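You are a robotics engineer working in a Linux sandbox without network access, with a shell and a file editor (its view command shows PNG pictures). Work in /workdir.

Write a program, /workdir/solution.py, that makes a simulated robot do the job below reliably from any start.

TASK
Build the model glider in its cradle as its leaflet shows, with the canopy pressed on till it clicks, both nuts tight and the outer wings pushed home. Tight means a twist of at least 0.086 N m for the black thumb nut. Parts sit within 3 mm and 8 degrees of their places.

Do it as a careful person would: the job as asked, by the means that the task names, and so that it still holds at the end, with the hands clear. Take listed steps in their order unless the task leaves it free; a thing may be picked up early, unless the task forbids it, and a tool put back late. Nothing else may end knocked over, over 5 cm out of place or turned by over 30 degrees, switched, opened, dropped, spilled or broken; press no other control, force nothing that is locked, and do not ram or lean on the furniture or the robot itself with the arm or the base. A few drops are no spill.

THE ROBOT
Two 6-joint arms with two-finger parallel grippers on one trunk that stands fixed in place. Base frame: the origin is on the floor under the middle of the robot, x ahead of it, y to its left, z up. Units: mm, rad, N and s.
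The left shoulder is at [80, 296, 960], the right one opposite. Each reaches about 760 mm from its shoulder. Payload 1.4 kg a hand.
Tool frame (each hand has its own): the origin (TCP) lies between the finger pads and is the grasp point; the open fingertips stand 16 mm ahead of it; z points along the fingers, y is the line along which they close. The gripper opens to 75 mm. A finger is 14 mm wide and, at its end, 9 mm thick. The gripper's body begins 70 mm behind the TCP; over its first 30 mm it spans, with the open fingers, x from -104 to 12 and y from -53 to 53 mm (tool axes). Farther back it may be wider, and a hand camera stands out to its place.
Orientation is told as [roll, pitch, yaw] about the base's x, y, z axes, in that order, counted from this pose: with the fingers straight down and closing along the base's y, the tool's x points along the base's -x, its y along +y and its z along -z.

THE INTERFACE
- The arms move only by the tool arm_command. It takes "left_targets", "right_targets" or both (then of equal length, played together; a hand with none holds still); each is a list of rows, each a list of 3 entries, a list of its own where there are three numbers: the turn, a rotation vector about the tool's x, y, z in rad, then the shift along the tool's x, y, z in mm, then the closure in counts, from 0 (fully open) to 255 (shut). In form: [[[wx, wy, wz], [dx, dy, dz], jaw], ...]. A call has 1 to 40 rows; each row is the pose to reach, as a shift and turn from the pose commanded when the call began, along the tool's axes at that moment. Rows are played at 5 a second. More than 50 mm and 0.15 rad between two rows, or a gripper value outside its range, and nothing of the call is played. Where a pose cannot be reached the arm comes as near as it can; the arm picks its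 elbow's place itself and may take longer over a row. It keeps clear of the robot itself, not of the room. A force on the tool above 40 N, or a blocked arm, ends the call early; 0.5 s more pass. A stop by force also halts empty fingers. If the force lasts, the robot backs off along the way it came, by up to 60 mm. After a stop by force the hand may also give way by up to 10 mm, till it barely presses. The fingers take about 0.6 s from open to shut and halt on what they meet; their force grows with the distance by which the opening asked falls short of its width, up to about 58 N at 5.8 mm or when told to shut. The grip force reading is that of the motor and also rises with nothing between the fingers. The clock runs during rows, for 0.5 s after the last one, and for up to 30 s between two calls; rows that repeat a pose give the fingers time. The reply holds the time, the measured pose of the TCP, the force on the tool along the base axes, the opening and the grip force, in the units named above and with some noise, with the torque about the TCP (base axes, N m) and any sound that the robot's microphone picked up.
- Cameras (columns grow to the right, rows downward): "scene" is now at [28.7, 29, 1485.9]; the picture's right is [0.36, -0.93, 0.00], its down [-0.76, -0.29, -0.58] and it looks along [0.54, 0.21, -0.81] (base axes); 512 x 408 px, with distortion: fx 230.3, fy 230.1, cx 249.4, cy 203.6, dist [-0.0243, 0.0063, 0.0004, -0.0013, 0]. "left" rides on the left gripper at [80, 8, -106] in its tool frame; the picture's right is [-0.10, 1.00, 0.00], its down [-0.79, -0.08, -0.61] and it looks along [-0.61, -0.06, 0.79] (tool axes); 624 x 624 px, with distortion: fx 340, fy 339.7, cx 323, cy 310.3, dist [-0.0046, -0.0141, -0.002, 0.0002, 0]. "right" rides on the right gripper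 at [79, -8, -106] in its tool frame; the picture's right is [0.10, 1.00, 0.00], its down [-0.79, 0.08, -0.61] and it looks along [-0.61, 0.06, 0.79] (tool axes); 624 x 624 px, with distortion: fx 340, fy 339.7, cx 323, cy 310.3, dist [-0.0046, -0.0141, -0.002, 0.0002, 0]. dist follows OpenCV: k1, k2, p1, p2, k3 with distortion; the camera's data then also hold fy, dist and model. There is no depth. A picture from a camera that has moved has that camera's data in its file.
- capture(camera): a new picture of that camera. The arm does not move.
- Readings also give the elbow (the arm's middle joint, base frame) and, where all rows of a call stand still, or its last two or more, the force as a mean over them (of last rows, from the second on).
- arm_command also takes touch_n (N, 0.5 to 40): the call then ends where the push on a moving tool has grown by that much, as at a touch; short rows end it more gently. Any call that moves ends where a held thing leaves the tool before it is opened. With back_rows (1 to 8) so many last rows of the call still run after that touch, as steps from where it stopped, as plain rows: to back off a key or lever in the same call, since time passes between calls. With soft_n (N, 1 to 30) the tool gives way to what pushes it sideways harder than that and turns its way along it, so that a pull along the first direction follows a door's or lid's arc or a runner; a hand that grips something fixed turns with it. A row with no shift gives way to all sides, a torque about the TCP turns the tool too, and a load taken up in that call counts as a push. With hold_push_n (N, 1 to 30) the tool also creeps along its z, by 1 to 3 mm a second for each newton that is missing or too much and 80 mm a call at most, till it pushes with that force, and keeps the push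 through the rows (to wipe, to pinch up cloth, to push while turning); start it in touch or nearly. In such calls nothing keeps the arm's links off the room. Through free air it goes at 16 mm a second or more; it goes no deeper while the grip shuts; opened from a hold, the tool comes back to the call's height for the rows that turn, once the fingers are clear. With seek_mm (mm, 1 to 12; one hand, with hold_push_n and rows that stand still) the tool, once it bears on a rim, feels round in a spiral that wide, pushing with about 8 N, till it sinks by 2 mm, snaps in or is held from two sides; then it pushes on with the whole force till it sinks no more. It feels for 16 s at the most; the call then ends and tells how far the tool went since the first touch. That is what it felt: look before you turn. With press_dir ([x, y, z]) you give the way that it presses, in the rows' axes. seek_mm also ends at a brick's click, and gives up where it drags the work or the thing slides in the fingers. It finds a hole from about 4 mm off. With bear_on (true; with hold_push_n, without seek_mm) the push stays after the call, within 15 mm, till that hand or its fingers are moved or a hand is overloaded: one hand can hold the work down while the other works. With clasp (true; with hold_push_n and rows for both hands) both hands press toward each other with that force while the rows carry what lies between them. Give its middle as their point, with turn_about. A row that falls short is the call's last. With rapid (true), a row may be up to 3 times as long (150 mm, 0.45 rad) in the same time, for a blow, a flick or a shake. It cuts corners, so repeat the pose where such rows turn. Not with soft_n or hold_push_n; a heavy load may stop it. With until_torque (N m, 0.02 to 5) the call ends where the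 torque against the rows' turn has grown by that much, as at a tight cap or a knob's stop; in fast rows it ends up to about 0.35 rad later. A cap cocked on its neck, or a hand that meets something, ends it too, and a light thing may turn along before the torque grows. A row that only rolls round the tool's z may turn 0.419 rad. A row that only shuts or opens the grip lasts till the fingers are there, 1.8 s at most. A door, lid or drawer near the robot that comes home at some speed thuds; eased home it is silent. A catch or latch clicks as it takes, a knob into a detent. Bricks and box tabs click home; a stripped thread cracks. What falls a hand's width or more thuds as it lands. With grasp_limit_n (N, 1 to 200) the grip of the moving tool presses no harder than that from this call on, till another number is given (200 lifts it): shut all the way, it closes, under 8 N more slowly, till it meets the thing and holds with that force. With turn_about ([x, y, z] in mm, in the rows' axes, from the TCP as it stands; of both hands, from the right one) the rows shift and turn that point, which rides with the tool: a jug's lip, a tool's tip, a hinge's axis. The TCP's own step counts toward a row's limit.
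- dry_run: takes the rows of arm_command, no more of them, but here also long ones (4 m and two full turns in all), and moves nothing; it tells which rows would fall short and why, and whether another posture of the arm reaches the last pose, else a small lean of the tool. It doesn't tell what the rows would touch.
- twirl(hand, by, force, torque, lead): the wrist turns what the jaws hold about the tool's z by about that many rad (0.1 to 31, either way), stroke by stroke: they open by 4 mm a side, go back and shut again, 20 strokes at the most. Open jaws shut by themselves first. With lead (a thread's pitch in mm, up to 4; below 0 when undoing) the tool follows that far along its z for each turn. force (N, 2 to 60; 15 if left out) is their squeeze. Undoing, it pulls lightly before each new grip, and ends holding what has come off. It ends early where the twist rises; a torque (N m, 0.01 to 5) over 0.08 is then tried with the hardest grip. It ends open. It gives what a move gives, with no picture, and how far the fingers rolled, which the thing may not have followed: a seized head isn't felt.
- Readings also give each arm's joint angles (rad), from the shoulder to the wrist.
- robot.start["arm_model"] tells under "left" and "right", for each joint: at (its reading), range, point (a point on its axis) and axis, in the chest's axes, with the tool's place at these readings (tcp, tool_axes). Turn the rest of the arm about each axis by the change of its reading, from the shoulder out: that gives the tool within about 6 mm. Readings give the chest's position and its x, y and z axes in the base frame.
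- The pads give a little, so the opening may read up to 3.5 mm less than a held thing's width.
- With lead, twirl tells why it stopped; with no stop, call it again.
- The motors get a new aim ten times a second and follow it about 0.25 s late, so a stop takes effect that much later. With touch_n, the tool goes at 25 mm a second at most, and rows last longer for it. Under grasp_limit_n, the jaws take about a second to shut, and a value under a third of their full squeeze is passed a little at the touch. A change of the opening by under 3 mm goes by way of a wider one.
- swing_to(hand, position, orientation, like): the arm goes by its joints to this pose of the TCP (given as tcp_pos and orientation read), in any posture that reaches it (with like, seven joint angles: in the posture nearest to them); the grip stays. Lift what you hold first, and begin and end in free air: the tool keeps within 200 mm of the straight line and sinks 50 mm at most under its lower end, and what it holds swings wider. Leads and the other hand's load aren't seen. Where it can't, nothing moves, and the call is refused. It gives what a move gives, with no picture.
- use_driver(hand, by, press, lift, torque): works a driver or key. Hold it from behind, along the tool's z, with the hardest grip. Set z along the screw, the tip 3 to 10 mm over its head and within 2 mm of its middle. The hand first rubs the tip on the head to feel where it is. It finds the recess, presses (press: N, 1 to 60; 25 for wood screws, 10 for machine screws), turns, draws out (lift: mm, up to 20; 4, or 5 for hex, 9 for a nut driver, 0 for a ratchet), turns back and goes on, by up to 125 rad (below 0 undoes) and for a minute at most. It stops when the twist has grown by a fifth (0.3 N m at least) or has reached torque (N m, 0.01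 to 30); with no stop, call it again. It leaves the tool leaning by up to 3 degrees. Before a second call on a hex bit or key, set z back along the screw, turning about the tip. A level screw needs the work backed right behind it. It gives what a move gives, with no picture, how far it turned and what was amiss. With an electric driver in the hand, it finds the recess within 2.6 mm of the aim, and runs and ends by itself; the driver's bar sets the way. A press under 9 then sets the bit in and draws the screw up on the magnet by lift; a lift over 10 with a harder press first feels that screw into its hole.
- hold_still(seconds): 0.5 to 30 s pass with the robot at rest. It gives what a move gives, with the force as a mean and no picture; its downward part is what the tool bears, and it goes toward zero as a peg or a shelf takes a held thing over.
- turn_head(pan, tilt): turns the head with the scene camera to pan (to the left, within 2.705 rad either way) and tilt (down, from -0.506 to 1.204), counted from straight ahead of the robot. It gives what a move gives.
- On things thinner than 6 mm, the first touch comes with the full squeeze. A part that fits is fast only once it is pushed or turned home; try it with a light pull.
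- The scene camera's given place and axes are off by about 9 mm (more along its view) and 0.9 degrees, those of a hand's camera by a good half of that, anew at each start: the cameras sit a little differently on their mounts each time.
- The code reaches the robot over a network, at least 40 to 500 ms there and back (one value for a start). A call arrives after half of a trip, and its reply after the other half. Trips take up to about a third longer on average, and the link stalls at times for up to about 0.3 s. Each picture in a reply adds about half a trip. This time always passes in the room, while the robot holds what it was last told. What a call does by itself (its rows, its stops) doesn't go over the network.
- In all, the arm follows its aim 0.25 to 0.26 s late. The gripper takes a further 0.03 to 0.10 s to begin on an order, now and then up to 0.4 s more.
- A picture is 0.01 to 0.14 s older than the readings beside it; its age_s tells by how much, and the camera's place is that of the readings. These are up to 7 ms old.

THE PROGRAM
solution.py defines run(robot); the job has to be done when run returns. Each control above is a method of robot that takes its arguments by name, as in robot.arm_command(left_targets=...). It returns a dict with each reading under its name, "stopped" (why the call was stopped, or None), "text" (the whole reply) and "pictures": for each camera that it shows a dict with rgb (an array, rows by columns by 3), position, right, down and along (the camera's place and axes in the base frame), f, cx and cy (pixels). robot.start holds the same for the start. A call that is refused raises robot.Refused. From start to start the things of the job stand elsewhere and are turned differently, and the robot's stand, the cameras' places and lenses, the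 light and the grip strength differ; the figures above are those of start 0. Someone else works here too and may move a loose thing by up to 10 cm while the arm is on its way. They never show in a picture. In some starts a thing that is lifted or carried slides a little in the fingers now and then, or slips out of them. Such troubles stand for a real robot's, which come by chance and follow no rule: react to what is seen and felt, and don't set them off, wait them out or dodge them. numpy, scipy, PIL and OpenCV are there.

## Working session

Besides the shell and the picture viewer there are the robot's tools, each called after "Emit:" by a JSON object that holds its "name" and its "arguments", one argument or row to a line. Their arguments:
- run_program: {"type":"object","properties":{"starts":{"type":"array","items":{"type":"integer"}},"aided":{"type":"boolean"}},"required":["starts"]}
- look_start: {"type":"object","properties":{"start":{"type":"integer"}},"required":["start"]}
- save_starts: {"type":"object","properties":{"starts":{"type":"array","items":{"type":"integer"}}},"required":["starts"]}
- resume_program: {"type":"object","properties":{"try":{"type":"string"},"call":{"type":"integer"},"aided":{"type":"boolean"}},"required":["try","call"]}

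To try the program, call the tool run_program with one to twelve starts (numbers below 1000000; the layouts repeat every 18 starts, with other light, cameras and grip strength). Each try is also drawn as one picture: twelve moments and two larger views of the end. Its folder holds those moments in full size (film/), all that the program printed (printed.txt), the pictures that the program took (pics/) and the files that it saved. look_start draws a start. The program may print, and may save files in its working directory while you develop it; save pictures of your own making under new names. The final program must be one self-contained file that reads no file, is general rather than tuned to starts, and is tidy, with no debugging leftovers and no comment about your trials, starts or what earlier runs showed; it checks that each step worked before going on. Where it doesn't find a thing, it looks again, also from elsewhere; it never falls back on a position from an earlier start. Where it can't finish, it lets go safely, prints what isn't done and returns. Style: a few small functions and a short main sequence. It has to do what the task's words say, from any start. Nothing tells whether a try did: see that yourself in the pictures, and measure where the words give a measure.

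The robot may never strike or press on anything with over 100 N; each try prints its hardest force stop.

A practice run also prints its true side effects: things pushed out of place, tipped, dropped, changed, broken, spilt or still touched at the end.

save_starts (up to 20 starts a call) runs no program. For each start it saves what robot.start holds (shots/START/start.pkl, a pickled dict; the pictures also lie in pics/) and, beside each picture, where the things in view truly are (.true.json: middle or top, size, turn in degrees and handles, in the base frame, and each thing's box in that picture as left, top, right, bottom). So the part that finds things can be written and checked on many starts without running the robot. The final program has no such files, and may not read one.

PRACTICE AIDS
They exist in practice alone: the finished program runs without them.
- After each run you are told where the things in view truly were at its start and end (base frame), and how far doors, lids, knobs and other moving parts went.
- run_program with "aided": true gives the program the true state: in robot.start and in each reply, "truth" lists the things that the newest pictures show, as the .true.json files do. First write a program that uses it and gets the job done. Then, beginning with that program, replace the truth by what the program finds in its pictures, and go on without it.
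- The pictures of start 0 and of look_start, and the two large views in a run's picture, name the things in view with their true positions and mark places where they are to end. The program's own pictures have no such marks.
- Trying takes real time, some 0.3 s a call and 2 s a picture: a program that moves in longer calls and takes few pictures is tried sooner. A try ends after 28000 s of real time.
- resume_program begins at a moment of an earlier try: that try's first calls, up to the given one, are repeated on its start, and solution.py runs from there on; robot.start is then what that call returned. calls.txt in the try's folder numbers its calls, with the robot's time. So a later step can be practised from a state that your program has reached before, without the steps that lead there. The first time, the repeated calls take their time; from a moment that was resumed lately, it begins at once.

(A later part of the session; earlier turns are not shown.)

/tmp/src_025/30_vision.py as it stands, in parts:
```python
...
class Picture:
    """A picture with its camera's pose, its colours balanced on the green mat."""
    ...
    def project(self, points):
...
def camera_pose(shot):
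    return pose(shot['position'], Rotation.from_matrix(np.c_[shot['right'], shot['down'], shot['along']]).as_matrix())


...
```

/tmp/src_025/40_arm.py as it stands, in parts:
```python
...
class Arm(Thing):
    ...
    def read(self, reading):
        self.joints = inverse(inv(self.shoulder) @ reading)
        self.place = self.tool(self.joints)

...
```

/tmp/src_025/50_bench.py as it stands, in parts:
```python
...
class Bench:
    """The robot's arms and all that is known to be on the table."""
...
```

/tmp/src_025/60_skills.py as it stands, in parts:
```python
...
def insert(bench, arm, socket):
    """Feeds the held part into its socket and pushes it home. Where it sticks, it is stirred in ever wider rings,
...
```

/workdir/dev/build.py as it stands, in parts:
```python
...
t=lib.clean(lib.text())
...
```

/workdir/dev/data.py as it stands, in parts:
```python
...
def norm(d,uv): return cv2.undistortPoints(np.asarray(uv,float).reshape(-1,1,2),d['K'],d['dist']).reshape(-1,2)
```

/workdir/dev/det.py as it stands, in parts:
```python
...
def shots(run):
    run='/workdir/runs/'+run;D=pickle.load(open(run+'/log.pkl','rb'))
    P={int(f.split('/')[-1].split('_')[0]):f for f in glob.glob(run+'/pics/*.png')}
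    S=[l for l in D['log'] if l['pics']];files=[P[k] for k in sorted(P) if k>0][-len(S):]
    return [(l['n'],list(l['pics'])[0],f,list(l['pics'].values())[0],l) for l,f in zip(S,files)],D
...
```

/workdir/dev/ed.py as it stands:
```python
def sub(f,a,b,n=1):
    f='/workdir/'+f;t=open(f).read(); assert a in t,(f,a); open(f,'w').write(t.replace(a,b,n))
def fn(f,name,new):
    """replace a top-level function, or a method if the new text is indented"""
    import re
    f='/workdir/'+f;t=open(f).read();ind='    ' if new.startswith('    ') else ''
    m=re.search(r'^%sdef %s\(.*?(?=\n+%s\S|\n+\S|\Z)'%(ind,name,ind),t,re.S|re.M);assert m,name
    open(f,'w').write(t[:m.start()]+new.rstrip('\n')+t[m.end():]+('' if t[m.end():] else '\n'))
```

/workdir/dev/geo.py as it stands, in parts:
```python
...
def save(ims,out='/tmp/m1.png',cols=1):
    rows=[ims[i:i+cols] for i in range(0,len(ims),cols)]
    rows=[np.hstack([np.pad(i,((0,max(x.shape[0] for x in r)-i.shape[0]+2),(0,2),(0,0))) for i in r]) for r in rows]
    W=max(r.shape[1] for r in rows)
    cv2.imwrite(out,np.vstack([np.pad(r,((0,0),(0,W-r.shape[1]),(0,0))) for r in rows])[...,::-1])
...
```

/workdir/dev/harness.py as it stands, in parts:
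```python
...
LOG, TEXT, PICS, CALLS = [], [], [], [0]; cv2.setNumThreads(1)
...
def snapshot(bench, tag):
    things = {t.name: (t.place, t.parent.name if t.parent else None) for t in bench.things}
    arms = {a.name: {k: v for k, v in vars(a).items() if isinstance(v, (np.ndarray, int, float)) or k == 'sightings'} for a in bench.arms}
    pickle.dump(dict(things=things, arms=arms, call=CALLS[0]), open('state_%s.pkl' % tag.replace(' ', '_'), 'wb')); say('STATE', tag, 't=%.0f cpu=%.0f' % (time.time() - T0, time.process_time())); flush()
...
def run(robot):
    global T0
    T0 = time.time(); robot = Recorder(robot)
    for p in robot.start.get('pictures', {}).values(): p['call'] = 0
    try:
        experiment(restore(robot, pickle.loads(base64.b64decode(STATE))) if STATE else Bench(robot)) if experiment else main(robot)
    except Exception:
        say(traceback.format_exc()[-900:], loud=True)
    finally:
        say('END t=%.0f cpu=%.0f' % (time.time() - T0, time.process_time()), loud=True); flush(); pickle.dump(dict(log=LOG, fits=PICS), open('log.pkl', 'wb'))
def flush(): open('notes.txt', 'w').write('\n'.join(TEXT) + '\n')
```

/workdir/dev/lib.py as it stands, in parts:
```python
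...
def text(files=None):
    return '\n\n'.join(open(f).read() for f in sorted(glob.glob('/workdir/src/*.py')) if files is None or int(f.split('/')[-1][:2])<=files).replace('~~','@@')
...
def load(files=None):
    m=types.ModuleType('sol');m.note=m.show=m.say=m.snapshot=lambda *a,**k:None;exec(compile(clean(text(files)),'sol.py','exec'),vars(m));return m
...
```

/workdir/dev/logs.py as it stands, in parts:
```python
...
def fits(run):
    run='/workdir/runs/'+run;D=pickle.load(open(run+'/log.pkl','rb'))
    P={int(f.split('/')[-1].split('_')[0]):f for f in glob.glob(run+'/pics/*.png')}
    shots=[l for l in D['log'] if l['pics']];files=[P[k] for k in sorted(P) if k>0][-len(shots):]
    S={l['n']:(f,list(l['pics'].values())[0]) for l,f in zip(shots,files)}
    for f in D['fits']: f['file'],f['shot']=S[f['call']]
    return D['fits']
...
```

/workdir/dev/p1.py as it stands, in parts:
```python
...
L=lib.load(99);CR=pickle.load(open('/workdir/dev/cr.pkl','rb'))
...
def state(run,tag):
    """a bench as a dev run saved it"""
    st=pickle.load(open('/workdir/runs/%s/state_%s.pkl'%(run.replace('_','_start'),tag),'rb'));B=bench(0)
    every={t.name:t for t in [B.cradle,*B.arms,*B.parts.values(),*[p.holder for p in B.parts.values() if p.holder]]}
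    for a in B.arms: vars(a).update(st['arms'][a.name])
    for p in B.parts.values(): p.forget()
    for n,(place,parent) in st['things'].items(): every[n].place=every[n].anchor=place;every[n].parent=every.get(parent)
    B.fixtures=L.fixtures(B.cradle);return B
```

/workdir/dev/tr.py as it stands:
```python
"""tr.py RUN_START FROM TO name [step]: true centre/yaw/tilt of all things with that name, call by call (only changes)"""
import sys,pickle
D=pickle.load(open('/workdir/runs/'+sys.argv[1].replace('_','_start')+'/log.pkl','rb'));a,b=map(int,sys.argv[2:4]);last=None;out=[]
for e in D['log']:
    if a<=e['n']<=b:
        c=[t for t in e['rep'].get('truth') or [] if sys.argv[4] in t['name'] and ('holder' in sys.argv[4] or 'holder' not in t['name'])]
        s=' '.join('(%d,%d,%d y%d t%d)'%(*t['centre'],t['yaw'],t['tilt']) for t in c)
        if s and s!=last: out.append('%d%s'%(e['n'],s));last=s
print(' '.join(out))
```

View /tmp/m1.png

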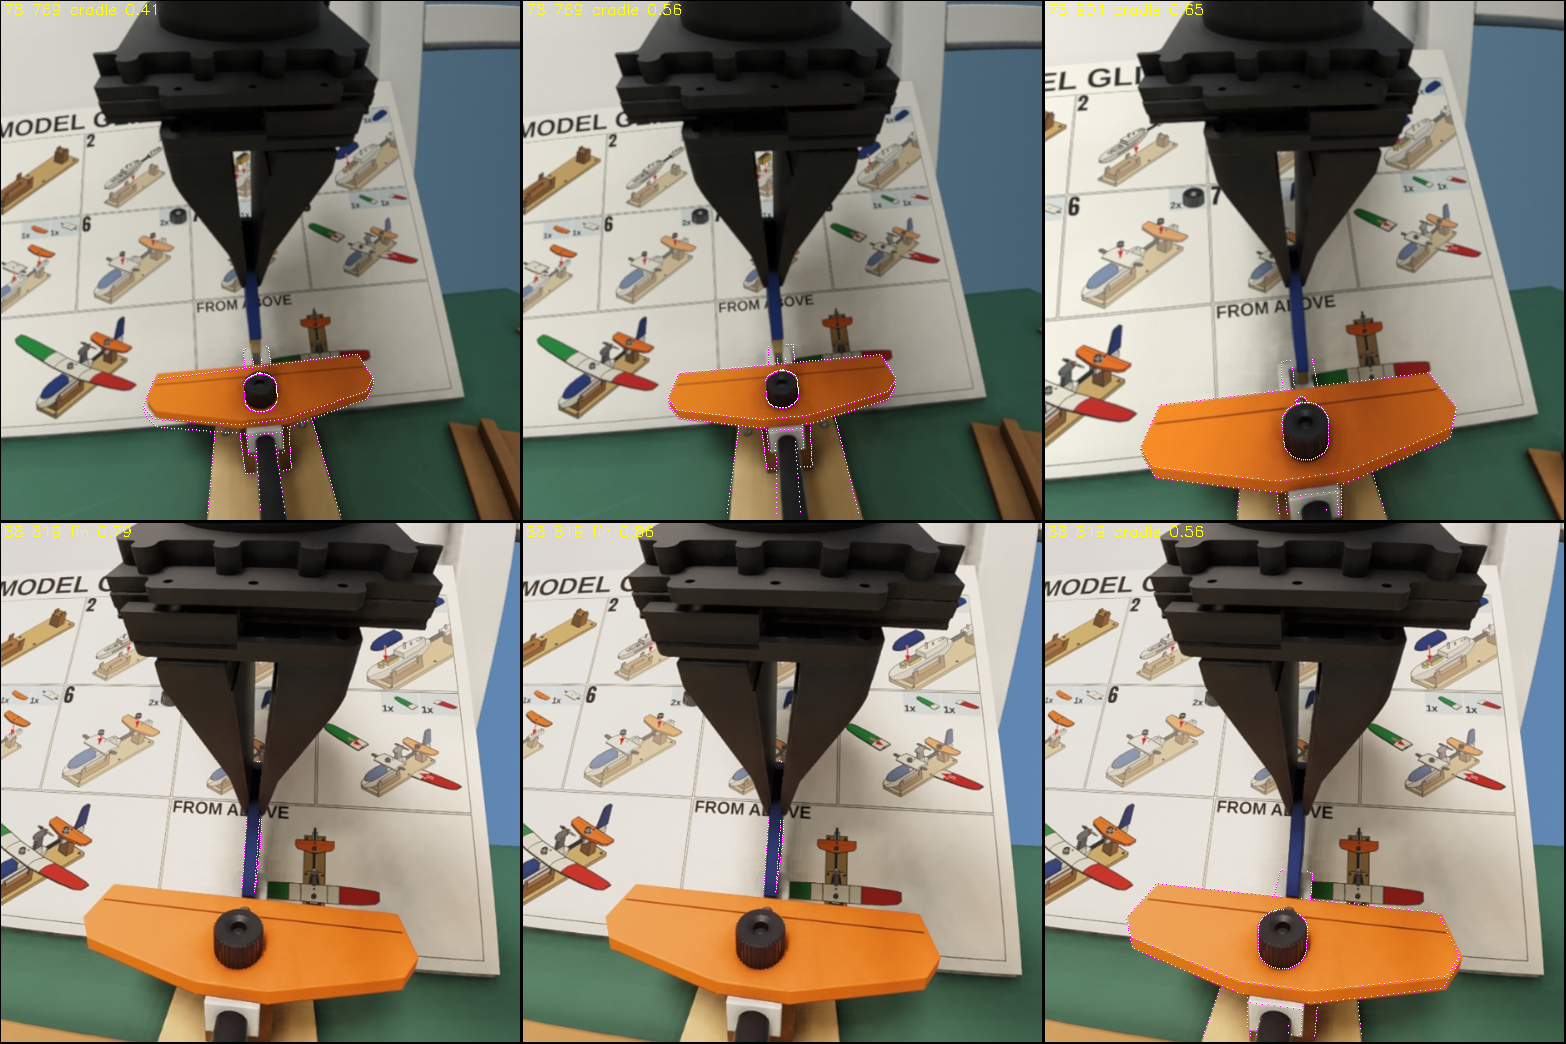

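```bash
cd /workdir
grep -E "FIT pod" runs/025_start85/notes.txt | cut -c1-110; grep -E "FIT battery" runs/025_start87/notes.txt | cut -c1-110; grep -E "FIT pod" runs/025_start74/notes.txt | cut -c1-110;  for s in 76 78 81 88; do python3 dev/tr.py 025_$s 380 950 "wing centre" | cut -d')' -f6- | cut -c1-600; grep -E "PLAN|stroke|turned [0-9.]* !!" runs/025_start$s/notes.txt | cut -c1-22 | tail -12 | tr '\n' ' '; echo; done; cat src/30_vision.py
```

```text
61 FIT pod q0.61 at [653.8 -515.0 740.0] [-0.0 -0.0 107.5] moved [0.0 0.0 0.0] [0.0 0.0 0.0]
44 FIT battery q0.96 at [218.9 348.8 740.4] [0.0 0.0 -117.0] moved [0.0 0.0 0.0] [0.0 0.0 0.0]
33 FIT pod q0.63 at [659.6 -467.7 740.1] [0.0 -0.0 -68.6] moved [0.0 0.0 0.0] [0.0 0.0 0.0]
65 FIT pod q0.60 at [634.9 179.6 739.9] [-0.0 0.1 38.6] moved [0.0 0.0 0.0] [0.0 0.0 0.0]
 398(440,27,877 y-90 t2) 400(440,29,875 y-90 t1) 401(438,29,848 y-90 t0) 402(439,29,845 y-90 t1) 404(440,30,840 y-90 t1) 406(440,30,837 y-90 t1) 408(440,30,834 y-90 t1) 410(439,29,831 y-90 t1) 412(440,30,826 y-90 t1) 414(440,30,822 y-90 t1) 415(439,30,822 y-90 t1) 416(440,31,821 y-90 t1) 420(440,31,821 y-90 t0) 422(440,31,821 y-90 t1) 425(440,31,821 y-90 t0) 455(441,31,821 y-91 t0) 469(440,31,821 y-91 t0) 470(441,30,821 y-91 t0) 475(439,31,821 y-90 t0) 476(440,31,821 y-91 t0) 480(440,30,821 y-91 t0) 483(440,31,821 y-91 t0) 484(440,30,821 y-91 t0) 485(440,31,821 y-91 t0) 492(441,30,821 y-91 t0)
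364 TWISTPLAN left 3.4 382 PLAN wing centre r 429 PLAN wing nut left 465 stroke left 24 [-1 572 turned 6.50 !! 580 PLAN tail nut left 620 stroke left 18 [-6 756 turned 6.02 !! 762 PLAN fin left 1.9  804 PLAN pod left 1.1  846 PLAN green wing le 893 PLAN red wing righ 
 436(440,128,869 y-90 t2) 437(440,130,850 y-90 t1) 438(440,129,844 y-90 t1) 440(440,130,840 y-89 t1) 442(440,129,835 y-89 t1) 444(440,129,831 y-89 t1) 446(441,129,826 y-89 t1) 448(441,129,821 y-89 t1) 450(441,130,821 y-89 t0) 452(441,131,821 y-89 t0) 489(441,130,821 y-89 t0) 501(440,131,821 y-89 t0) 502(440,131,821 y-90 t0) 506(441,130,821 y-90 t0) 529(440,130,821 y-90 t0) 530(441,130,821 y-90 t0) 535(440,131,821 y-90 t0) 541(440,130,821 y-90 t0) 547(441,130,821 y-90 t0) 553(441,130,821 y-91 t0) 558(439,131,821 y-91 t0) 559(440,130,821 y-91 t0) 563(441,131,821 y-93 t1) 564(441,130,821 y-91 t1)
360 PLAN tailplane rig 398 TWISTPLAN left 3.1 417 PLAN wing centre l 419 PLAN wing centre r 459 PLAN wing nut left 494 stroke left 24 [-0 602 turned 6.11 !! 609 PLAN tail nut left 647 stroke left 23 [-4 746 turned 6.09 !! 753 PLAN fin left 1.6  879 PLAN fin left 1.9  
 391(440,-19,821 y-90 t0) 392(441,-19,821 y-91 t0) 396(441,-19,821 y-90 t0) 397(441,-19,821 y-91 t0) 400(440,-20,821 y-90 t0) 401(441,-19,821 y-91 t1) 402(441,-20,821 y-91 t0) 404(440,-20,821 y-91 t0) 405(441,-19,821 y-91 t0) 406(441,-20,821 y-91 t0) 408(441,-19,821 y-91 t0) 412(441,-20,821 y-91 t0) 413(441,-19,821 y-91 t0) 418(441,-20,821 y-91 t0) 422(441,-19,821 y-91 t0) 423(441,-20,821 y-91 t0) 426(441,-20,822 y-90 t0) 427(441,-20,821 y-91 t0) 430(441,-20,821 y-90 t0) 434(440,-20,821 y-90 t0) 435(441,-20,821 y-91 t1) 436(441,-20,821 y-90 t0) 443(441,-20,822 y-90 t0) 444(441,-20,821 y-90 t0)
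283 TWISTPLAN left 3.8 301 PLAN wing centre r 340 PLAN wing nut left 377 stroke right 24 [0 466 turned 6.14 !! 472 PLAN tail nut left 514 stroke right 16 [- 648 turned 6.02 !! 654 PLAN fin left 2.3  696 PLAN pod left 1.2  737 PLAN green wing le 796 PLAN red wing righ 
 469(390,-20,875 y-90 t1) 470(390,-20,851 y-90 t1) 471(391,-19,846 y-90 t1) 473(390,-20,841 y-90 t1) 475(391,-21,837 y-90 t1) 477(390,-20,834 y-90 t1) 479(390,-20,829 y-90 t1) 481(390,-19,824 y-90 t0) 483(390,-19,821 y-90 t0) 485(391,-19,821 y-90 t0) 521(391,-19,821 y-91 t0) 523(391,-20,821 y-91 t0) 525(391,-19,821 y-91 t0) 537(391,-20,821 y-91 t0) 538(390,-20,821 y-90 t0) 548(389,-20,821 y-90 t0) 552(390,-20,821 y-90 t0) 568(389,-20,821 y-90 t0) 569(390,-20,821 y-90 t0) 573(391,-19,821 y-90 t0) 574(391,-20,821 y-90 t0) 575(391,-19,821 y-90 t0) 578(391,-20,821 y-90 t0) 587(391,-19,821 y-90 t0)
259 PLAN weight left 4 326 PLAN weight left 1 367 PLAN canopy right  408 PLAN tailplane rig 454 PLAN wing centre r 494 PLAN wing nut left 532 stroke right 24 [0 626 turned 6.10 !! 633 PLAN tail nut left 677 stroke right 22 [- 784 turned 6.09 !! 792 PLAN fin right 2.1 
# ---------------------------------------------------------------- vision

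class Picture:
    """A picture with its camera's pose, its colours balanced on the green mat."""

    def __init__(self, shot, camera):
        self.camera, self.maps = camera, {}
        self.matrix = np.array([[shot['f'], 0, shot['cx']], [0, shot['fy'], shot['cy']], [0, 0, 1]])
        self.dist = np.array(shot['dist'], float)
        self.rgb = shot['rgb'].astype('f4')
        hue, saturation, value = cv2.split(cv2.cvtColor(self.rgb, cv2.COLOR_RGB2HSV))
        mat = (abs(hue - 145) < 30) & (abs(saturation - 0.37) < 0.17) & (value > 40)
        gain = COLOURS['mat'][0] / np.median(self.rgb[mat], axis=0) if mat.mean() > 0.02 else np.ones(3)
        self.tint, self.light = tint_and_light(cv2.GaussianBlur(self.rgb, (0, 0), 0.6) * gain.astype('f4'))
        self.free = np.pad(np.ones(np.array(mat.shape) - 12, 'u1'), 6)

    @property
    def eye(self):
        return self.camera[:3, 3]

    def cover(self, things):
        """Leaves out the part of the picture that these things take up."""
        for thing in things:
            for _, corners in thing.shape.solids[:1 if thing.name in ('left', 'right') else None]:
                outline = cv2.convexHull(self.project(apply(thing.pose, corners)).clip(-3000, 3000).round().astype('i4'))
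                cv2.fillConvexPoly(self.free, outline, 0)
                cv2.polylines(self.free, [outline], True, 0, 6)

    def project(self, points):
        local = (points - self.eye) @ self.camera[:3, :3]
        x, y = (local[..., k] / np.maximum(local[..., 2], 1e-3) for k in (0, 1))
        k1, k2, p1, p2, _ = self.dist
        r2 = np.minimum(x * x + y * y, 2.5)
        radial = 1 + k1 * r2 + k2 * r2 * r2
        u, v = x * radial + 2 * p1 * x * y + p2 * (r2 + 2 * x * x), y * radial + p1 * (r2 + 2 * y * y) + 2 * p2 * x * y
        return np.stack([u, v], -1) * np.diag(self.matrix)[:2] + self.matrix[:2, 2]

    def is_free(self, pixels):
        at = np.clip(pixels.round(), 0, np.array(self.free.shape[::-1]) - 1).astype(int)
        return self.free[at[..., 1], at[..., 0]] > 0

    def shows(self, points, blockers=(), grow=0.4):
        shown = self.is_free(self.project(points))
        for thing in blockers:
            into = inv(thing.pose)
            shown[shown] = ~thing.shape.hides(apply(into, points[shown]), apply(into, self.eye), grow)
        return shown

    def likeness(self, colour):
        """For each pixel, from 0 to 1, how well it suits the colour."""
        if colour not in self.maps:
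            rgb, tolerance, darkest, lightest = COLOURS[colour]
            off_tint = norm(self.tint - tint_and_light(np.array(rgb, 'f4'))[0], axis=-1) / tolerance
            off_light = (self.light - np.clip(self.light, np.log(darkest + 10), np.log(lightest + 10))) / 0.15
            self.maps[colour] = np.exp(-0.5 * (off_tint ** 2 + off_light ** 2)).astype('f4')
        return self.maps[colour]

    def suits(self, colours, pixels):
        """The likeness at rows of pixels, each row for its own colour."""
        result = np.zeros(pixels.shape[:2], 'f4')
        for colour in set(colours):
            result[colours == colour] = pick(self.likeness(colour), pixels[colours == colour])
        return result


def camera_pose(shot):
    return pose(shot['position'], Rotation.from_matrix(np.c_[shot['right'], shot['down'], shot['along']]).as_matrix())


def tint_and_light(rgb):
    return (rgb + 12) / (rgb + 12).sum(-1, keepdims=True), np.log(rgb.max(-1) + 10)


def pick(image, pixels, kind=cv2.INTER_LINEAR):
    return cv2.remap(image, pixels.astype('f4'), None, kind, borderMode=cv2.BORDER_REPLICATE)


def trace(picture, thing, scene):
    """The thing's edge samples that the picture should show: points, pixels, outward normals in the picture,
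    their shift per mm of the point's shift, lengths in pixels, colours, and which lie on the silhouette."""
    shape, where = thing.shape, thing.pose
    index, rim = shape.outline(apply(inv(where), picture.eye))
    points = apply(where, shape.points[index])
    shown = picture.shows(points, [other for other in scene if other is not thing])
    index, rim, points = index[shown], rim[shown], points[shown]
    pixels = picture.project(points)
    slope = np.stack([(picture.project(points + 0.01 * axis) - pixels) / 0.01 for axis in np.eye(3)], 2)
    along, outward = (np.einsum('nij,nj->ni', slope, v[index] @ where[:3, :3].T) for v in (shape.along, shape.outward))
    normal = unit(along[:, ::-1] * (1, -1))
    normal *= np.where((normal * outward).sum(1) < 0, -1, 1)[:, None]
    length = norm(along, axis=1) * shape.length[index]
    return points, pixels, normal, np.einsum('ni,nij->nj', normal, slope), length, shape.colour[index], rim, index


def edge_profile(picture, pixels, normal, colours, reach):
    """Along each normal, in half pixels out to the reach: the picture's gradient, and from 0 to 1 how much it looks like that edge."""
    offsets = np.arange(-reach - 0.5, reach + 0.6, 0.5)
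    line = pixels[:, None] + offsets[:, None] * normal[:, None]
    across = (normal[:, ::-1] * (1, -1))[:, None]
    rgb = sum(pick(picture.rgb, line + k * across, cv2.INTER_CUBIC) for k in (-1, 0, 1)) / 3
    gradient = norm(rgb[:, 2:] - rgb[:, :-2], axis=2)
    inside = picture.suits(colours, line[:, 1:-1] - 1.8 * normal[:, None])
    peak = gradient >= maximum_filter1d(gradient, 5, axis=1)
    strength = np.maximum(gradient - 3, 0)
    return gradient, peak * strength / (strength + 8) * (0.3 + 0.7 * inside)


def gather(pictures, things, scene, pivot, reach):
    """For all shown edge samples: their outward shift in pixels per step of the pivot, their weights and their profiles."""
    rows = []
    for picture, thing in product(pictures, things):
        points, pixels, normal, slope, length, colours, rim, _ = trace(picture, thing, scene)
        if len(points):
            shift = np.c_[slope @ pivot[:3, :3], np.cross(points - pivot[:3, 3], slope) @ pivot[:3, :3], rim]
            rows.append((shift, np.minimum(length, 4), *edge_profile(picture, pixels, normal, colours, reach)))
    return [np.concatenate(column) for column in zip(*rows)]


def coarse_step(shift, weight, likely, sigma, reach):
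    """The step that lays the most edge samples on likely edges, by an annealed random search."""
    random = np.random.default_rng(0)
    rows = random.choice(len(weight), 250, p=weight / weight.sum())
    shift, likely = shift[rows, :6], likely[rows]
    steps = random.normal(size=(3000, 6)) * sigma * random.uniform(0.3, 1.3, (3000, 1))
    for blur in np.geomspace(max(reach / 8, 1.2), 0.8, 5):
        near = np.exp(-0.5 * (np.arange(-6, 6.1, 0.5) / blur) ** 2)
        padded = np.pad(likely, ((0, 0), (13, 13)))
        table = (sliding_window_view(padded, len(near), axis=1) * near).max(2)
        at = np.clip(np.rint(2 * (steps @ shift.T + reach) + 1).astype(int), 0, table.shape[1] - 1)
        score = 60 * table[np.arange(len(rows)), at].mean(1) - 0.5 * ((steps / sigma) ** 2).sum(1)
        best = steps[np.argsort(-score)[:60]]
        scatter = np.linalg.inv(6 * shift.T @ shift / len(rows) / blur ** 2 + np.diag(4 / sigma ** 2))
        steps = np.vstack([best, np.repeat(best, 16, 0) + random.normal(size=(960, 6)) @ np.linalg.cholesky(scatter).T])
    return best[0]


def nearest_edges(gradient, likely, reach):
    """For each profile, the offset of its likeliest edge near the middle, and how likely that is."""
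    offsets = np.arange(-reach, reach + 0.1, 0.5)
    at = 1 + (likely * np.exp(-0.5 * (offsets / (0.55 * reach)) ** 2))[:, 1:-1].argmax(1)
    before, here, after = (gradient[np.arange(len(at)), at + k] for k in (-1, 0, 1))
    fraction = np.clip(0.25 * (before - after) / np.minimum(before + after - 2 * here, -1e-6), -0.25, 0.25)
    return offsets[at] + fraction, likely[np.arange(len(at)), at]


def fit(pictures, thing, sigma, scene, pivot=None):
    """Moves the thing, with all that rides on it, until its edges lie on those in the pictures. Sigma tells how far off
    it may be, along and about the pivot's axes. Returns the share of its outline that the pictures bear out."""
    things = [other for other in scene if other.rides_on(thing)]
    pivot = pose(thing.middle, thing.pose[:3, :3]) if pivot is None else pivot
    grip, step = inv(pivot) @ thing.pose, np.zeros(7)
    prior = np.diag(np.r_[sigma, 0.25] ** -2.0)
    for stage, reach in enumerate((2, 0, 4, 3, 2.5, 2.5)):
        reach = reach or np.clip(np.ceil(2.5 * np.percentile(norm(shift[:, :6] * sigma, axis=1), 80)), 5, 40)
        rows = gather(pictures, things, scene, pivot @ from_step(step), reach)
        if not rows or rows[1].sum() < 25:
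            return 0.0
        shift, weight, gradient, likely = rows
        if stage == 1:
            step[:6] = coarse_step(shift, weight, likely, sigma, reach)
        elif stage > 1:
            offset, sure = nearest_edges(gradient, likely, reach)
            offset, change = offset - shift[:, 6] * step[6], np.zeros(7)
            for _ in range(4):
                miss = offset - shift @ change
                trust = weight * sure / (1 + (miss / (reach / 4)) ** 2) ** 2 / (1 + weight.sum() / 1200)
                change = np.linalg.solve(shift.T * trust @ shift + prior, shift.T @ (trust * offset) - prior @ step)
            step += change
        thing.put(pivot @ from_step(step) @ grip, thing.parent)
    return float(np.average(np.minimum(sure / 0.5, 1) * np.exp(-0.5 * (miss / 0.9) ** 2), weights=weight))


def colour_scores(picture, shape, poses):
    """For each pose, how well the faces' colours show within the outline and not just outside of it."""
    skin = np.flatnonzero((shape.skin_colour != '') & (shape.distance(shape.skin) > -0.2))[:110]
    edge = np.random.default_rng(0).choice(np.flatnonzero((shape.normal1 != shape.normal2).any(1) & (shape.colour != '')), 260)
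    turns, shifts = poses[:, :3, :3], poses[:, None, :3, 3]
    view = unit(np.einsum('nji,nj->ni', turns, picture.eye - poses[:, :3, 3]) - shape.middle)
    margin = 2 + 2 * norm(picture.eye - poses[0, :3, 3]) / picture.matrix[0, 0]
    facing = np.maximum(shape.skin_normal[skin] @ view.T, 0)
    on_rim = (shape.normal1[edge] @ view.T) * (shape.normal2[edge] @ view.T) < 0
    inside, outside = (picture.project(points @ turns.transpose(0, 2, 1) + shifts).transpose(1, 0, 2)
                       for points in (shape.skin[skin], shape.points[edge] + margin * unit(shape.outward[edge])))
    within = np.where(picture.is_free(inside), picture.suits(shape.skin_colour[skin], inside), 0.3)
    beyond = np.where(picture.is_free(outside), picture.suits(shape.colour[edge], outside), 0.3)
    return (within * facing).sum(0) / (facing.sum(0) + 1e-6) * (1 - (beyond * on_rim).sum(0) / (on_rim.sum(0) + 1e-6))


def level_poses(places, rest):
    """The resting pose, turned about the vertical and shifted, for rows of (x, y, heading)."""
    poses = np.tile(np.eye(4), (len(places), 1, 1))
    poses[:, :3, :3], poses[:, :2, 3] = Rotation.from_euler('z', places[:, 2:]).as_matrix(), places[:, :2]
    return poses @ rest


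def guesses(picture, shape, rest, blockers, count=3):
    """The likeliest few poses of a shape that rests so somewhere on the table, judged by colours."""
    random, middle = np.random.default_rng(0), apply(rest, shape.middle)
    rest, pitch = pose(-middle * (1, 1, 0)) @ rest, np.clip(shape.radius / 5, 3, 12)
    upward = (shape.skin_normal @ rest[2, :3] > 0.5) & (shape.distance(shape.skin) > -0.2)
    colour = max(COLOURS, key=list(shape.skin_colour[upward]).count)
    height = apply(rest, shape.skin[upward & (shape.skin_colour == colour)])[:, 2].mean()
    grid = np.array(list(product(np.arange(*WORKSPACE[0], pitch), np.arange(*WORKSPACE[1], pitch), [height])))
    grid = grid[picture.shows(grid)]
    size = int(np.clip(shape.radius * picture.matrix[0, 0] / (picture.eye[2] - TABLE) / 2, 1, 15))
    near_mat = cv2.dilate(picture.likeness('mat'), np.ones((4 * size + 9,) * 2))
    promise = cv2.blur(picture.likeness(colour), (size, size)) * near_mat
    promise = promise[tuple(picture.project(grid).round().astype(int).T[::-1])] * picture.shows(grid, blockers, 3.0)
    seeds = grid[np.argsort(-promise)[:min(500, (promise > 0.15).sum())], :2]
    if not len(seeds):
        return []
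    places = np.c_[seeds[random.integers(len(seeds), size=3000)], random.uniform(-np.pi, np.pi, 3000)]
    scale = np.array([pitch, pitch, 0.25])
    for shrink in (1, 0.6, 0.35, 0.2, 0):
        scores = colour_scores(picture, shape, level_poses(places, rest))
        order = np.argsort(-scores)
        cells = np.floor(places[order] / (scale * (3, 3, 2) * max(shrink, 0.6)))
        best = order[np.sort(np.unique(cells, axis=0, return_index=True)[1])][:60]
        places = np.repeat(places[best], 12, 0)
        places[np.arange(len(places)) % 12 > 0] += random.normal(size=(11 * len(best), 3)) * scale * shrink
    found = []
    for where, score in zip(level_poses(places[::12], rest), scores[best]):
        if score > 0.2 and all(norm(apply(where, shape.corners) - apply(other, shape.corners), axis=1).max() > shape.radius for other in found):
            found.append(where)
    return found[:count]
```

```bash
cd /workdir; cat dev/det.py | head -50; cat dev/logs.py; ls runs/025_start85/pics | head -40 | tr '\n' ' '; grep -n -A14 "^COLOURS" src/*.py | cut -c1-220
```

```text
"""survey pictures of dev runs with the places of the parts; candidates for a detector"""
import sys,glob,pickle,os; sys.path.insert(0,'/workdir/dev')
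from p1 import *
import cv2,logs
cv2.setNumThreads(1)
def shots(run):
    run='/workdir/runs/'+run;D=pickle.load(open(run+'/log.pkl','rb'))
    P={int(f.split('/')[-1].split('_')[0]):f for f in glob.glob(run+'/pics/*.png')}
    S=[l for l in D['log'] if l['pics']];files=[P[k] for k in sorted(P) if k>0][-len(S):]
    return [(l['n'],list(l['pics'])[0],f,list(l['pics'].values())[0],l) for l,f in zip(S,files)],D
def picture(B,s):
    n,cam,f,shot,l=s;arm=B.arms[cam=='right'];shot=dict(shot,rgb=cv2.imread(f)[...,::-1].copy())
    arm.robot=types.SimpleNamespace(capture=lambda camera:dict(pictures={cam:shot}));return arm.look()
def survey(run):
    r=run.replace('_start','_');S,D=shots(run)
    B=state(r,'surveyed');end=pickle.load(open('/workdir/runs/%s/state_surveyed.pkl'%run,'rb'))['call']
    return B,[s for s in S if s[1]!='scene' and 12<s[0]<=end]
RUNS=[os.path.basename(os.path.dirname(f)) for f in sorted(glob.glob('/workdir/runs/02[2-9]*/state_surveyed.pkl')) if len(glob.glob(os.path.dirname(f)+'/pics/*.png'))>20]
def candidates(B,p,part,others):
    for g in L.guesses(p,part.shape,part.upright,others):
        t=L.Thing(part.name,part.shape,g)
        for sc in (1,.5): q=L.fit([p],t,L.spread((4,4,1),(.3,.3,5))*sc,[t,*others],L.pose(t.middle,L.rz(L.heading(g@L.inv(part.upright)))))
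        yield t,q
if __name__=='__main__':
    out=[];k=int(sys.argv[1])
    for run in RUNS[k::2]:
        B,S=survey(run)
        for s in S[-9:]:
            p=picture(B,s)
            for name in sys.argv[2].split(','):
                part=B.parts[name];twins=[o for o in B.parts.values() if o.name[-3:]==name[-3:] and 'nut' in name or o is part]
                for t,q in candidates(B,p,part,[B.cradle]):
                    shown=p.shows(L.apply(t.pose,t.shape.skin),[B.cradle]).mean()
                    out.append(dict(run=run,n=s[0],name=name,q=q,c=L.colour_scores(p,t.shape,t.pose[None])[0],shown=shown,d=min(np.linalg.norm(t.middle-o.middle) for o in twins),dist=np.linalg.norm(t.middle-p.eye),pose=t.pose,
                      turn=np.degrees(abs((L.heading(t.pose)-L.heading(part.pose)+np.pi)%(2*np.pi)-np.pi)),uv=p.project(t.middle),file=s[2]))
    pickle.dump(out,open('/tmp/det%d.pkl'%k,'wb'))
"""pictures and fits of dev runs"""
import sys,pickle,glob,cv2,numpy as np
sys.path.insert(0,'/workdir/dev')
import lib
from geo import save
def fits(run):
    run='/workdir/runs/'+run;D=pickle.load(open(run+'/log.pkl','rb'))
    P={int(f.split('/')[-1].split('_')[0]):f for f in glob.glob(run+'/pics/*.png')}
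    shots=[l for l in D['log'] if l['pics']];files=[P[k] for k in sorted(P) if k>0][-len(shots):]
    S={l['n']:(f,list(l['pics'].values())[0]) for l,f in zip(shots,files)}
    for f in D['fits']: f['file'],f['shot']=S[f['call']]
    return D['fits']
def picture(L,f):
    p=L.Picture(dict(f['shot'],rgb=cv2.imread(f['file'])[...,::-1].copy()),f['camera']);p.free=np.unpackbits(f['free'])[:p.free.size].reshape(p.free.shape).copy();return p
def ortho(p,T,O,u,v,ur,vr,s=6,grid=10,label=''):
    A,B=np.meshgrid(np.arange(ur[0],ur[1],1/s),np.arange(vr[1],vr[0],-1/s))
    X=np.array(O)+A[...,None]*np.array(u)+B[...,None]*np.array(v)
    im=cv2.remap(p.rgb.astype('u1'),p.project(X@T[:3,:3].T+T[:3,3]).astype('f4'),None,cv2.INTER_CUBIC)
    for a in range(int(np.ceil(ur[0]/grid))*grid,int(ur[1]),grid):
        x=int(round((a-ur[0])*s));cv2.putText(im,str(a),(x-10,im.shape[0]-4),0,0.38,(0,255,255))
        for b in range(int(np.ceil(vr[0]/grid))*grid,int(vr[1]),grid): cv2.drawMarker(im,(x,int(round((vr[1]-b)*s))),(255,0,255),cv2.MARKER_CROSS,4)
    for b in range(int(np.ceil(vr[0]/grid))*grid,int(vr[1]),grid): cv2.putText(im,str(b),(0,int((vr[1]-b)*s)+4),0,0.38,(0,255,255))
    cv2.putText(im,label,(30,12),0,0.45,(255,255,0));return im
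000_left.json 000_left.png 000_right.json 000_right.png 000_scene.json 000_scene.png 006_left.json 006_left.png 009_left.json 009_left.png 012_left.json 012_left.png 014_left.json 014_left.png 017_left.json 017_left.png 019_left.json 019_left.png 023_right.json 023_right.png 026_right.json 026_right.png 029_right.json 029_right.png 032_right.json 032_right.png 035_right.json 035_right.png 037_right.json 037_right.png 040_right.json 040_right.png 043_right.json 043_right.png 046_right.json 046_right.png 050_left.json 050_left.png 053_left.json 053_left.png src/20_models.py:4:COLOURS = {  # typical colour, tolerance of its tint, darkest and lightest value
src/20_models.py-5-    'mat': ((75, 115, 92), 0.03, 40, 190), 'white': ((240, 238, 232), 0.035, 130, 400), 'black': ((42, 44, 43), 0.05, 0, 75),
src/20_models.py-6-    'grey': ((68, 70, 72), 0.025, 45, 150), 'steel': ((160, 155, 155), 0.05, 70, 400), 'hole': ((120, 110, 100), 1.0, 0, 400),
src/20_models.py-7-    'blue': ((38, 64, 135), 0.08, 50, 230), 'red': ((226, 55, 48), 0.07, 110, 400), 'green': ((58, 185, 92), 0.05, 110, 300),
src/20_models.py-8-    'orange': ((237, 122, 38), 0.045, 150, 400), 'yellow': ((160, 135, 22), 0.06, 60, 400), 'brass': ((165, 128, 38), 0.045, 65, 400),
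src/20_models.py-9-    'olive': ((74, 71, 29), 0.085, 30, 400), 'copper': ((130, 62, 20), 0.08, 35, 300), 'wood': ((152, 106, 61), 0.04, 60, 250), 'ply': ((205, 173, 116), 0.03, 120, 400)}
src/20_models.py-10-
src/20_models.py-11-
src/20_models.py-12-def mirrored(points):
src/20_models.py-13-    points = np.array(points, float)
src/20_models.py-14-    return np.vstack([points, points[::-1] * (1, -1, 1)])
src/20_models.py-15-
src/20_models.py-16-
src/20_models.py-17-def box(x0, x1, y0, y1, z0, z1):
src/20_models.py-18-    return np.array(list(product((x0, x1), (y0, y1), (z0, z1))), float)
```

```bash
cd /workdir; export OMP_NUM_THREADS=1; cat > /tmp/s1.py <<'E'
import sys; sys.path.insert(0,'/workdir/dev')
from det import *
from geo import save
ims=[]
for run,name,xy in (('025_start85','pod',(442,31,769)),('025_start74','pod',(635,181,769)),('025_start87','battery',(229,343,752))):
    S,D=shots(run);F=logs.fits(run);k=0
    cr=[f for f in F if f['name']=='cradle'][-1] if 0 else None
    for n,cam,f,shot,l in S:
        if cam=='scene' or not 38<n<82: continue
        p=L.Picture(dict(shot,rgb=cv2.imread(f)[...,::-1].copy()),L.camera_pose(shot));uv=p.project(np.array(xy,float))
        if 10<uv.min() and uv.max()<614 and k<10:
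            im=cv2.getRectSubPix(p.rgb.astype('u1'),(120,120),tuple(map(float,uv)));im=cv2.resize(im,(200,200),interpolation=cv2.INTER_CUBIC)[::-1,::-1].copy()
            cv2.putText(im,'%s %d %s d%d'%(run[-2:],n,cam[0],np.linalg.norm(p.eye-xy)),(2,12),0,.45,(255,255,0));ims.append(im);k+=1
save(ims,'/tmp/m1.png',8)
E
python3 /tmp/s1.py
```

```text
(no output)
```

View /tmp/m1.png

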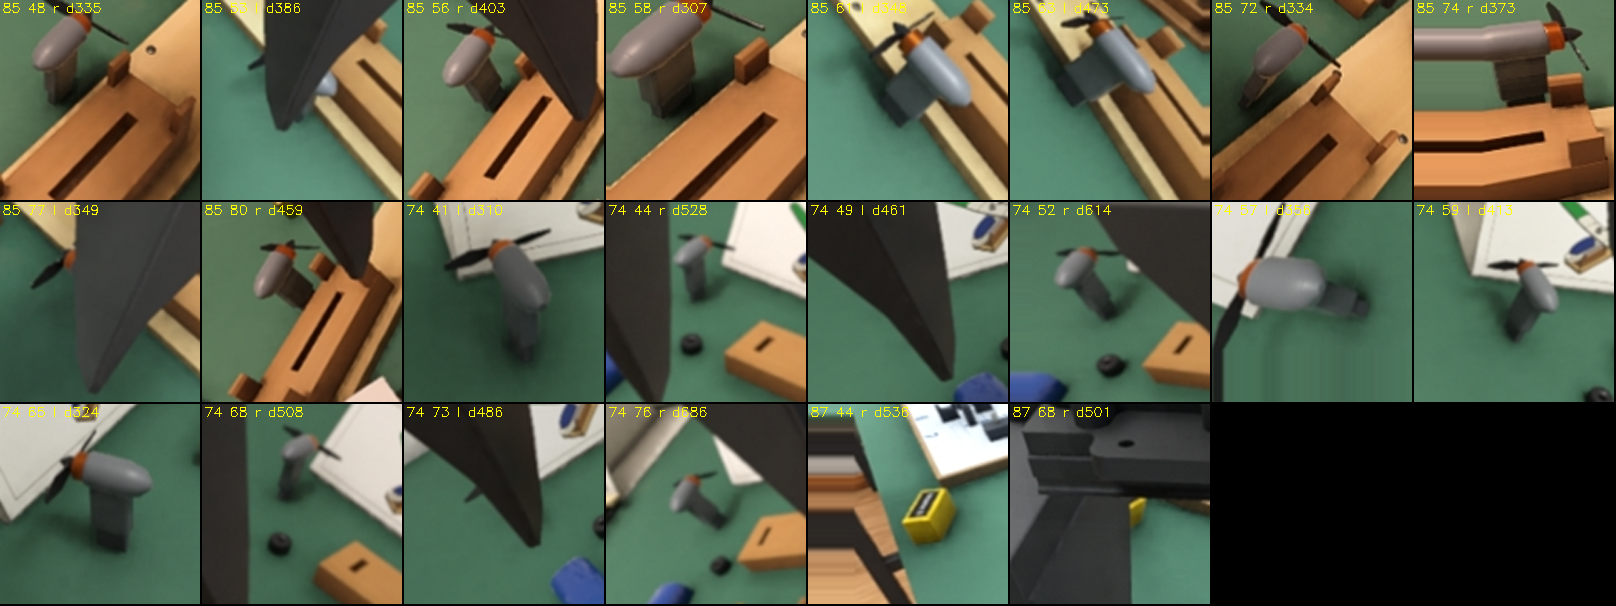

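Emit:
{"name": "save_starts", "arguments": {
  "starts": [85,87]
}}

```text
shots/85: start.pkl, pics/000_scene.true.json, pics/000_right.true.json, pics/000_left.true.json
shots/87: start.pkl, pics/000_scene.true.json, pics/000_right.true.json, pics/000_left.true.json
```

```bash
cd /workdir; cat dev/lib.py; cat dev/build.py; sed -n 1,12p src/20_models.py | cut -c1-160 | head -4; sed -n 20,94p src/20_models.py | grep -E "^def " 
```

```text
"""loads src/*.py into one namespace; ~numbers in the models are parameters"""
import glob,re,numpy as np,types
def text(files=None):
    return '\n\n'.join(open(f).read() for f in sorted(glob.glob('/workdir/src/*.py')) if files is None or int(f.split('/')[-1][:2])<=files).replace('~~','@@')
def clean(t): return re.sub(r'~(-?\d)',r'\1',t)
def load(files=None):
    m=types.ModuleType('sol');m.note=m.show=m.say=m.snapshot=lambda *a,**k:None;exec(compile(clean(text(files)),'sol.py','exec'),vars(m));return m
def shot(d):
    import cv2
    K=d['K'];return dict(rgb=cv2.imread(d['file'])[...,::-1].copy(),f=K[0,0],fy=K[1,1],cx=K[0,2],cy=K[1,2],dist=d['dist'])
def overlay(L,p,things,scene,scale=3,crop=None,pad=10,flip=True):
    import cv2
    im=cv2.resize(p.rgb.astype('u1'),None,fx=scale,fy=scale,interpolation=cv2.INTER_CUBIC);U=[np.zeros((0,2))]
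    for t in things:
        uv=L.trace(p,t,scene)[1];U.append(uv)
        for u in np.rint((uv+.5)*scale-.5).astype(int): im[u[1],u[0]]=(255,0,255);im[u[1]-1,u[0]]=(255,255,255)
    U=np.vstack(U)
    if crop is None: crop=[*np.clip(U.min(0)-pad,0,600),*np.clip(U.max(0)+pad,20,624)] if len(U) else [0,0,624,624]
    im=im[int(crop[1]*scale):int(crop[3]*scale),int(crop[0]*scale):int(crop[2]*scale)]
    return im[::-1,::-1].copy() if flip else im
"""build.py final | build.py EXPERIMENT.py [state.pkl]"""
import sys,re,base64,pickle; sys.path.insert(0,'/workdir/dev')
import lib
t=lib.clean(lib.text())
if sys.argv[1]=='final':
    t=''.join(l for l in t.splitlines(True) if not l.rstrip().endswith('#dev'))
else:
    st=open(sys.argv[2],'rb').read() if len(sys.argv)>2 else None
    if len(sys.argv)>3: d=pickle.loads(st);d['call']=int(sys.argv[3]);st=pickle.dumps(d)
    t+='\n\n'+open('/workdir/dev/harness.py').read()+'\nSTATE=%r\n'%(st and base64.b64encode(st))+open(sys.argv[1]).read()
    if st: print('resume at call',pickle.loads(st)['call'])
compile(t,'s','exec');open('/workdir/solution.py','w').write(t)
# ---------------------------------------------------------------- models of the parts

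UP, SPARE_SLOT = (0, 0, 1), (0, 80, 0)
COLOURS = {  # typical colour, tolerance of its tint, darkest and lightest value
def slab(outline, z0, z1):
def oblong(x0, x1, half, z):
def ring(x, z, radius, count=16):
def upright(x, *profile, count=24):
def lying(z, *profile, count=20):
def cradle_shape():
def fuselage_shape():
def aerofoil(y, front=-28, rear=28, thickness=1.0):
def centre_shape():
def wing_shape(colour, side):
```

```bash
cd /workdir; export OMP_NUM_THREADS=1; mkdir -p old; cp -r /tmp/src_025 /tmp/src_024 old/ 2>/dev/null; python3 - <<'E'
import sys; sys.path.insert(0,'/workdir/dev')
from ed import *
sub('dev/lib.py',"def text(files=None):\n    return '\\n\\n'.join(open(f).read() for f in sorted(glob.glob('/workdir/src/*.py'))","import os\ndef text(files=None):\n    return '\\n\\n'.join(open(f).read() for f in sorted(glob.glob(os.environ.get('SRC','/workdir/src')+'/*.py'))")
sub('dev/harness.py',"pickle.dump(dict(log=LOG, fits=PICS)","pickle.dump(dict(log=LOG, fits=PICS, start={k: {c: {a: b for a, b in p.items() if a != 'rgb'} for c, p in v.items()} if k == 'pictures' else v for k, v in robot.start.items()})")
E
cat > dev/replay.py <<'E'
"""SRC=old/src_NNN replay.py RUN_START CALL TAG: re-runs that source on the logged replies up to a call, saves state_TAG.pkl.  As a module: bench_at(run, call)"""
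import sys,os,pickle,glob,cv2,numpy as np; sys.path.insert(0,'/workdir/dev')
import lib
class Stop(BaseException): pass
def bench_at(run,call,L=None):
    L=L or lib.load(99);L.fmt=lambda v,n=1:'';d='/workdir/runs/'+run.replace('_','_start');D=pickle.load(open(d+'/log.pkl','rb'));rgb=lambda f:cv2.imread(f)[...,::-1].copy()
    P={int(f.split('/')[-1].split('_')[0]):f for f in glob.glob(d+'/pics/*.png')};S=[l['n'] for l in D['log'] if l['pics']];F=dict(zip(S,[P[k] for k in sorted(P) if k>0][-len(S):]))
    class Robot:
        Refused=KeyError;start=D.get('start') or pickle.load(open('/workdir/shots/%s/start.pkl'%run.split('_')[1],'rb'));k=0
        def __getattr__(s,name):
            def f(**kw):
                e=D['log'][s.k];s.k+=1
                if e['n']>call: raise Stop
                assert e['name']==name,(e['n'],name,e['name'])
                return dict(e['rep'],pictures={c:dict(p,rgb=rgb(F[e['n']])) for c,p in e['pics'].items()})
            return f
    for c,p in Robot.start['pictures'].items(): p['rgb']=rgb(d+'/pics/000_%s.png'%c)
    B=[];Bench=L.Bench;L.Bench=lambda r:(B.append(Bench(r)),B[0])[1]
    try: L.run(Robot())
    except Stop: pass
    L.Bench=Bench;return L,B[0]
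if __name__=='__main__':
    L,b=bench_at(sys.argv[1],int(sys.argv[2]))
    things={t.name:(t.place,t.parent.name if t.parent else None) for t in b.things}
    arms={a.name:{k:v for k,v in vars(a).items() if isinstance(v,(np.ndarray,int,float)) or k=='sightings'} for a in b.arms}
    pickle.dump(dict(things=things,arms=arms,call=int(sys.argv[2])),open('/workdir/runs/%s/state_%s.pkl'%(sys.argv[1].replace('_','_start'),sys.argv[3]),'wb'));print(len(things))
E
(SRC=old/src_025 python3 dev/replay.py 025_85 79 surveyed & SRC=old/src_025 python3 dev/replay.py 025_87 75 surveyed; wait); python3 -c "
import pickle;D=pickle.load(open('runs/025_start85/log.pkl','rb'));print([e['rep']['truth'] for e in D['log'] if e['rep'].get('truth')][3][:2])"
```

```text
18
18
[{'name': 'white fuselage', 'centre': [421.0, -330.0, 783.0], 'size': [36.0, 349.0, 73.0], 'yaw': -91.0, 'tilt': 0, 'foot_top_z': [747.0, 820.0]}, {'name': 'brass nose weight', 'centre': [527.0, 124.0, 752.0], 'size': [14.0, 14.0, 24.0], 'yaw': -156.0, 'tilt': 0, 'foot_top_z': [740.0, 764.0]}]
```

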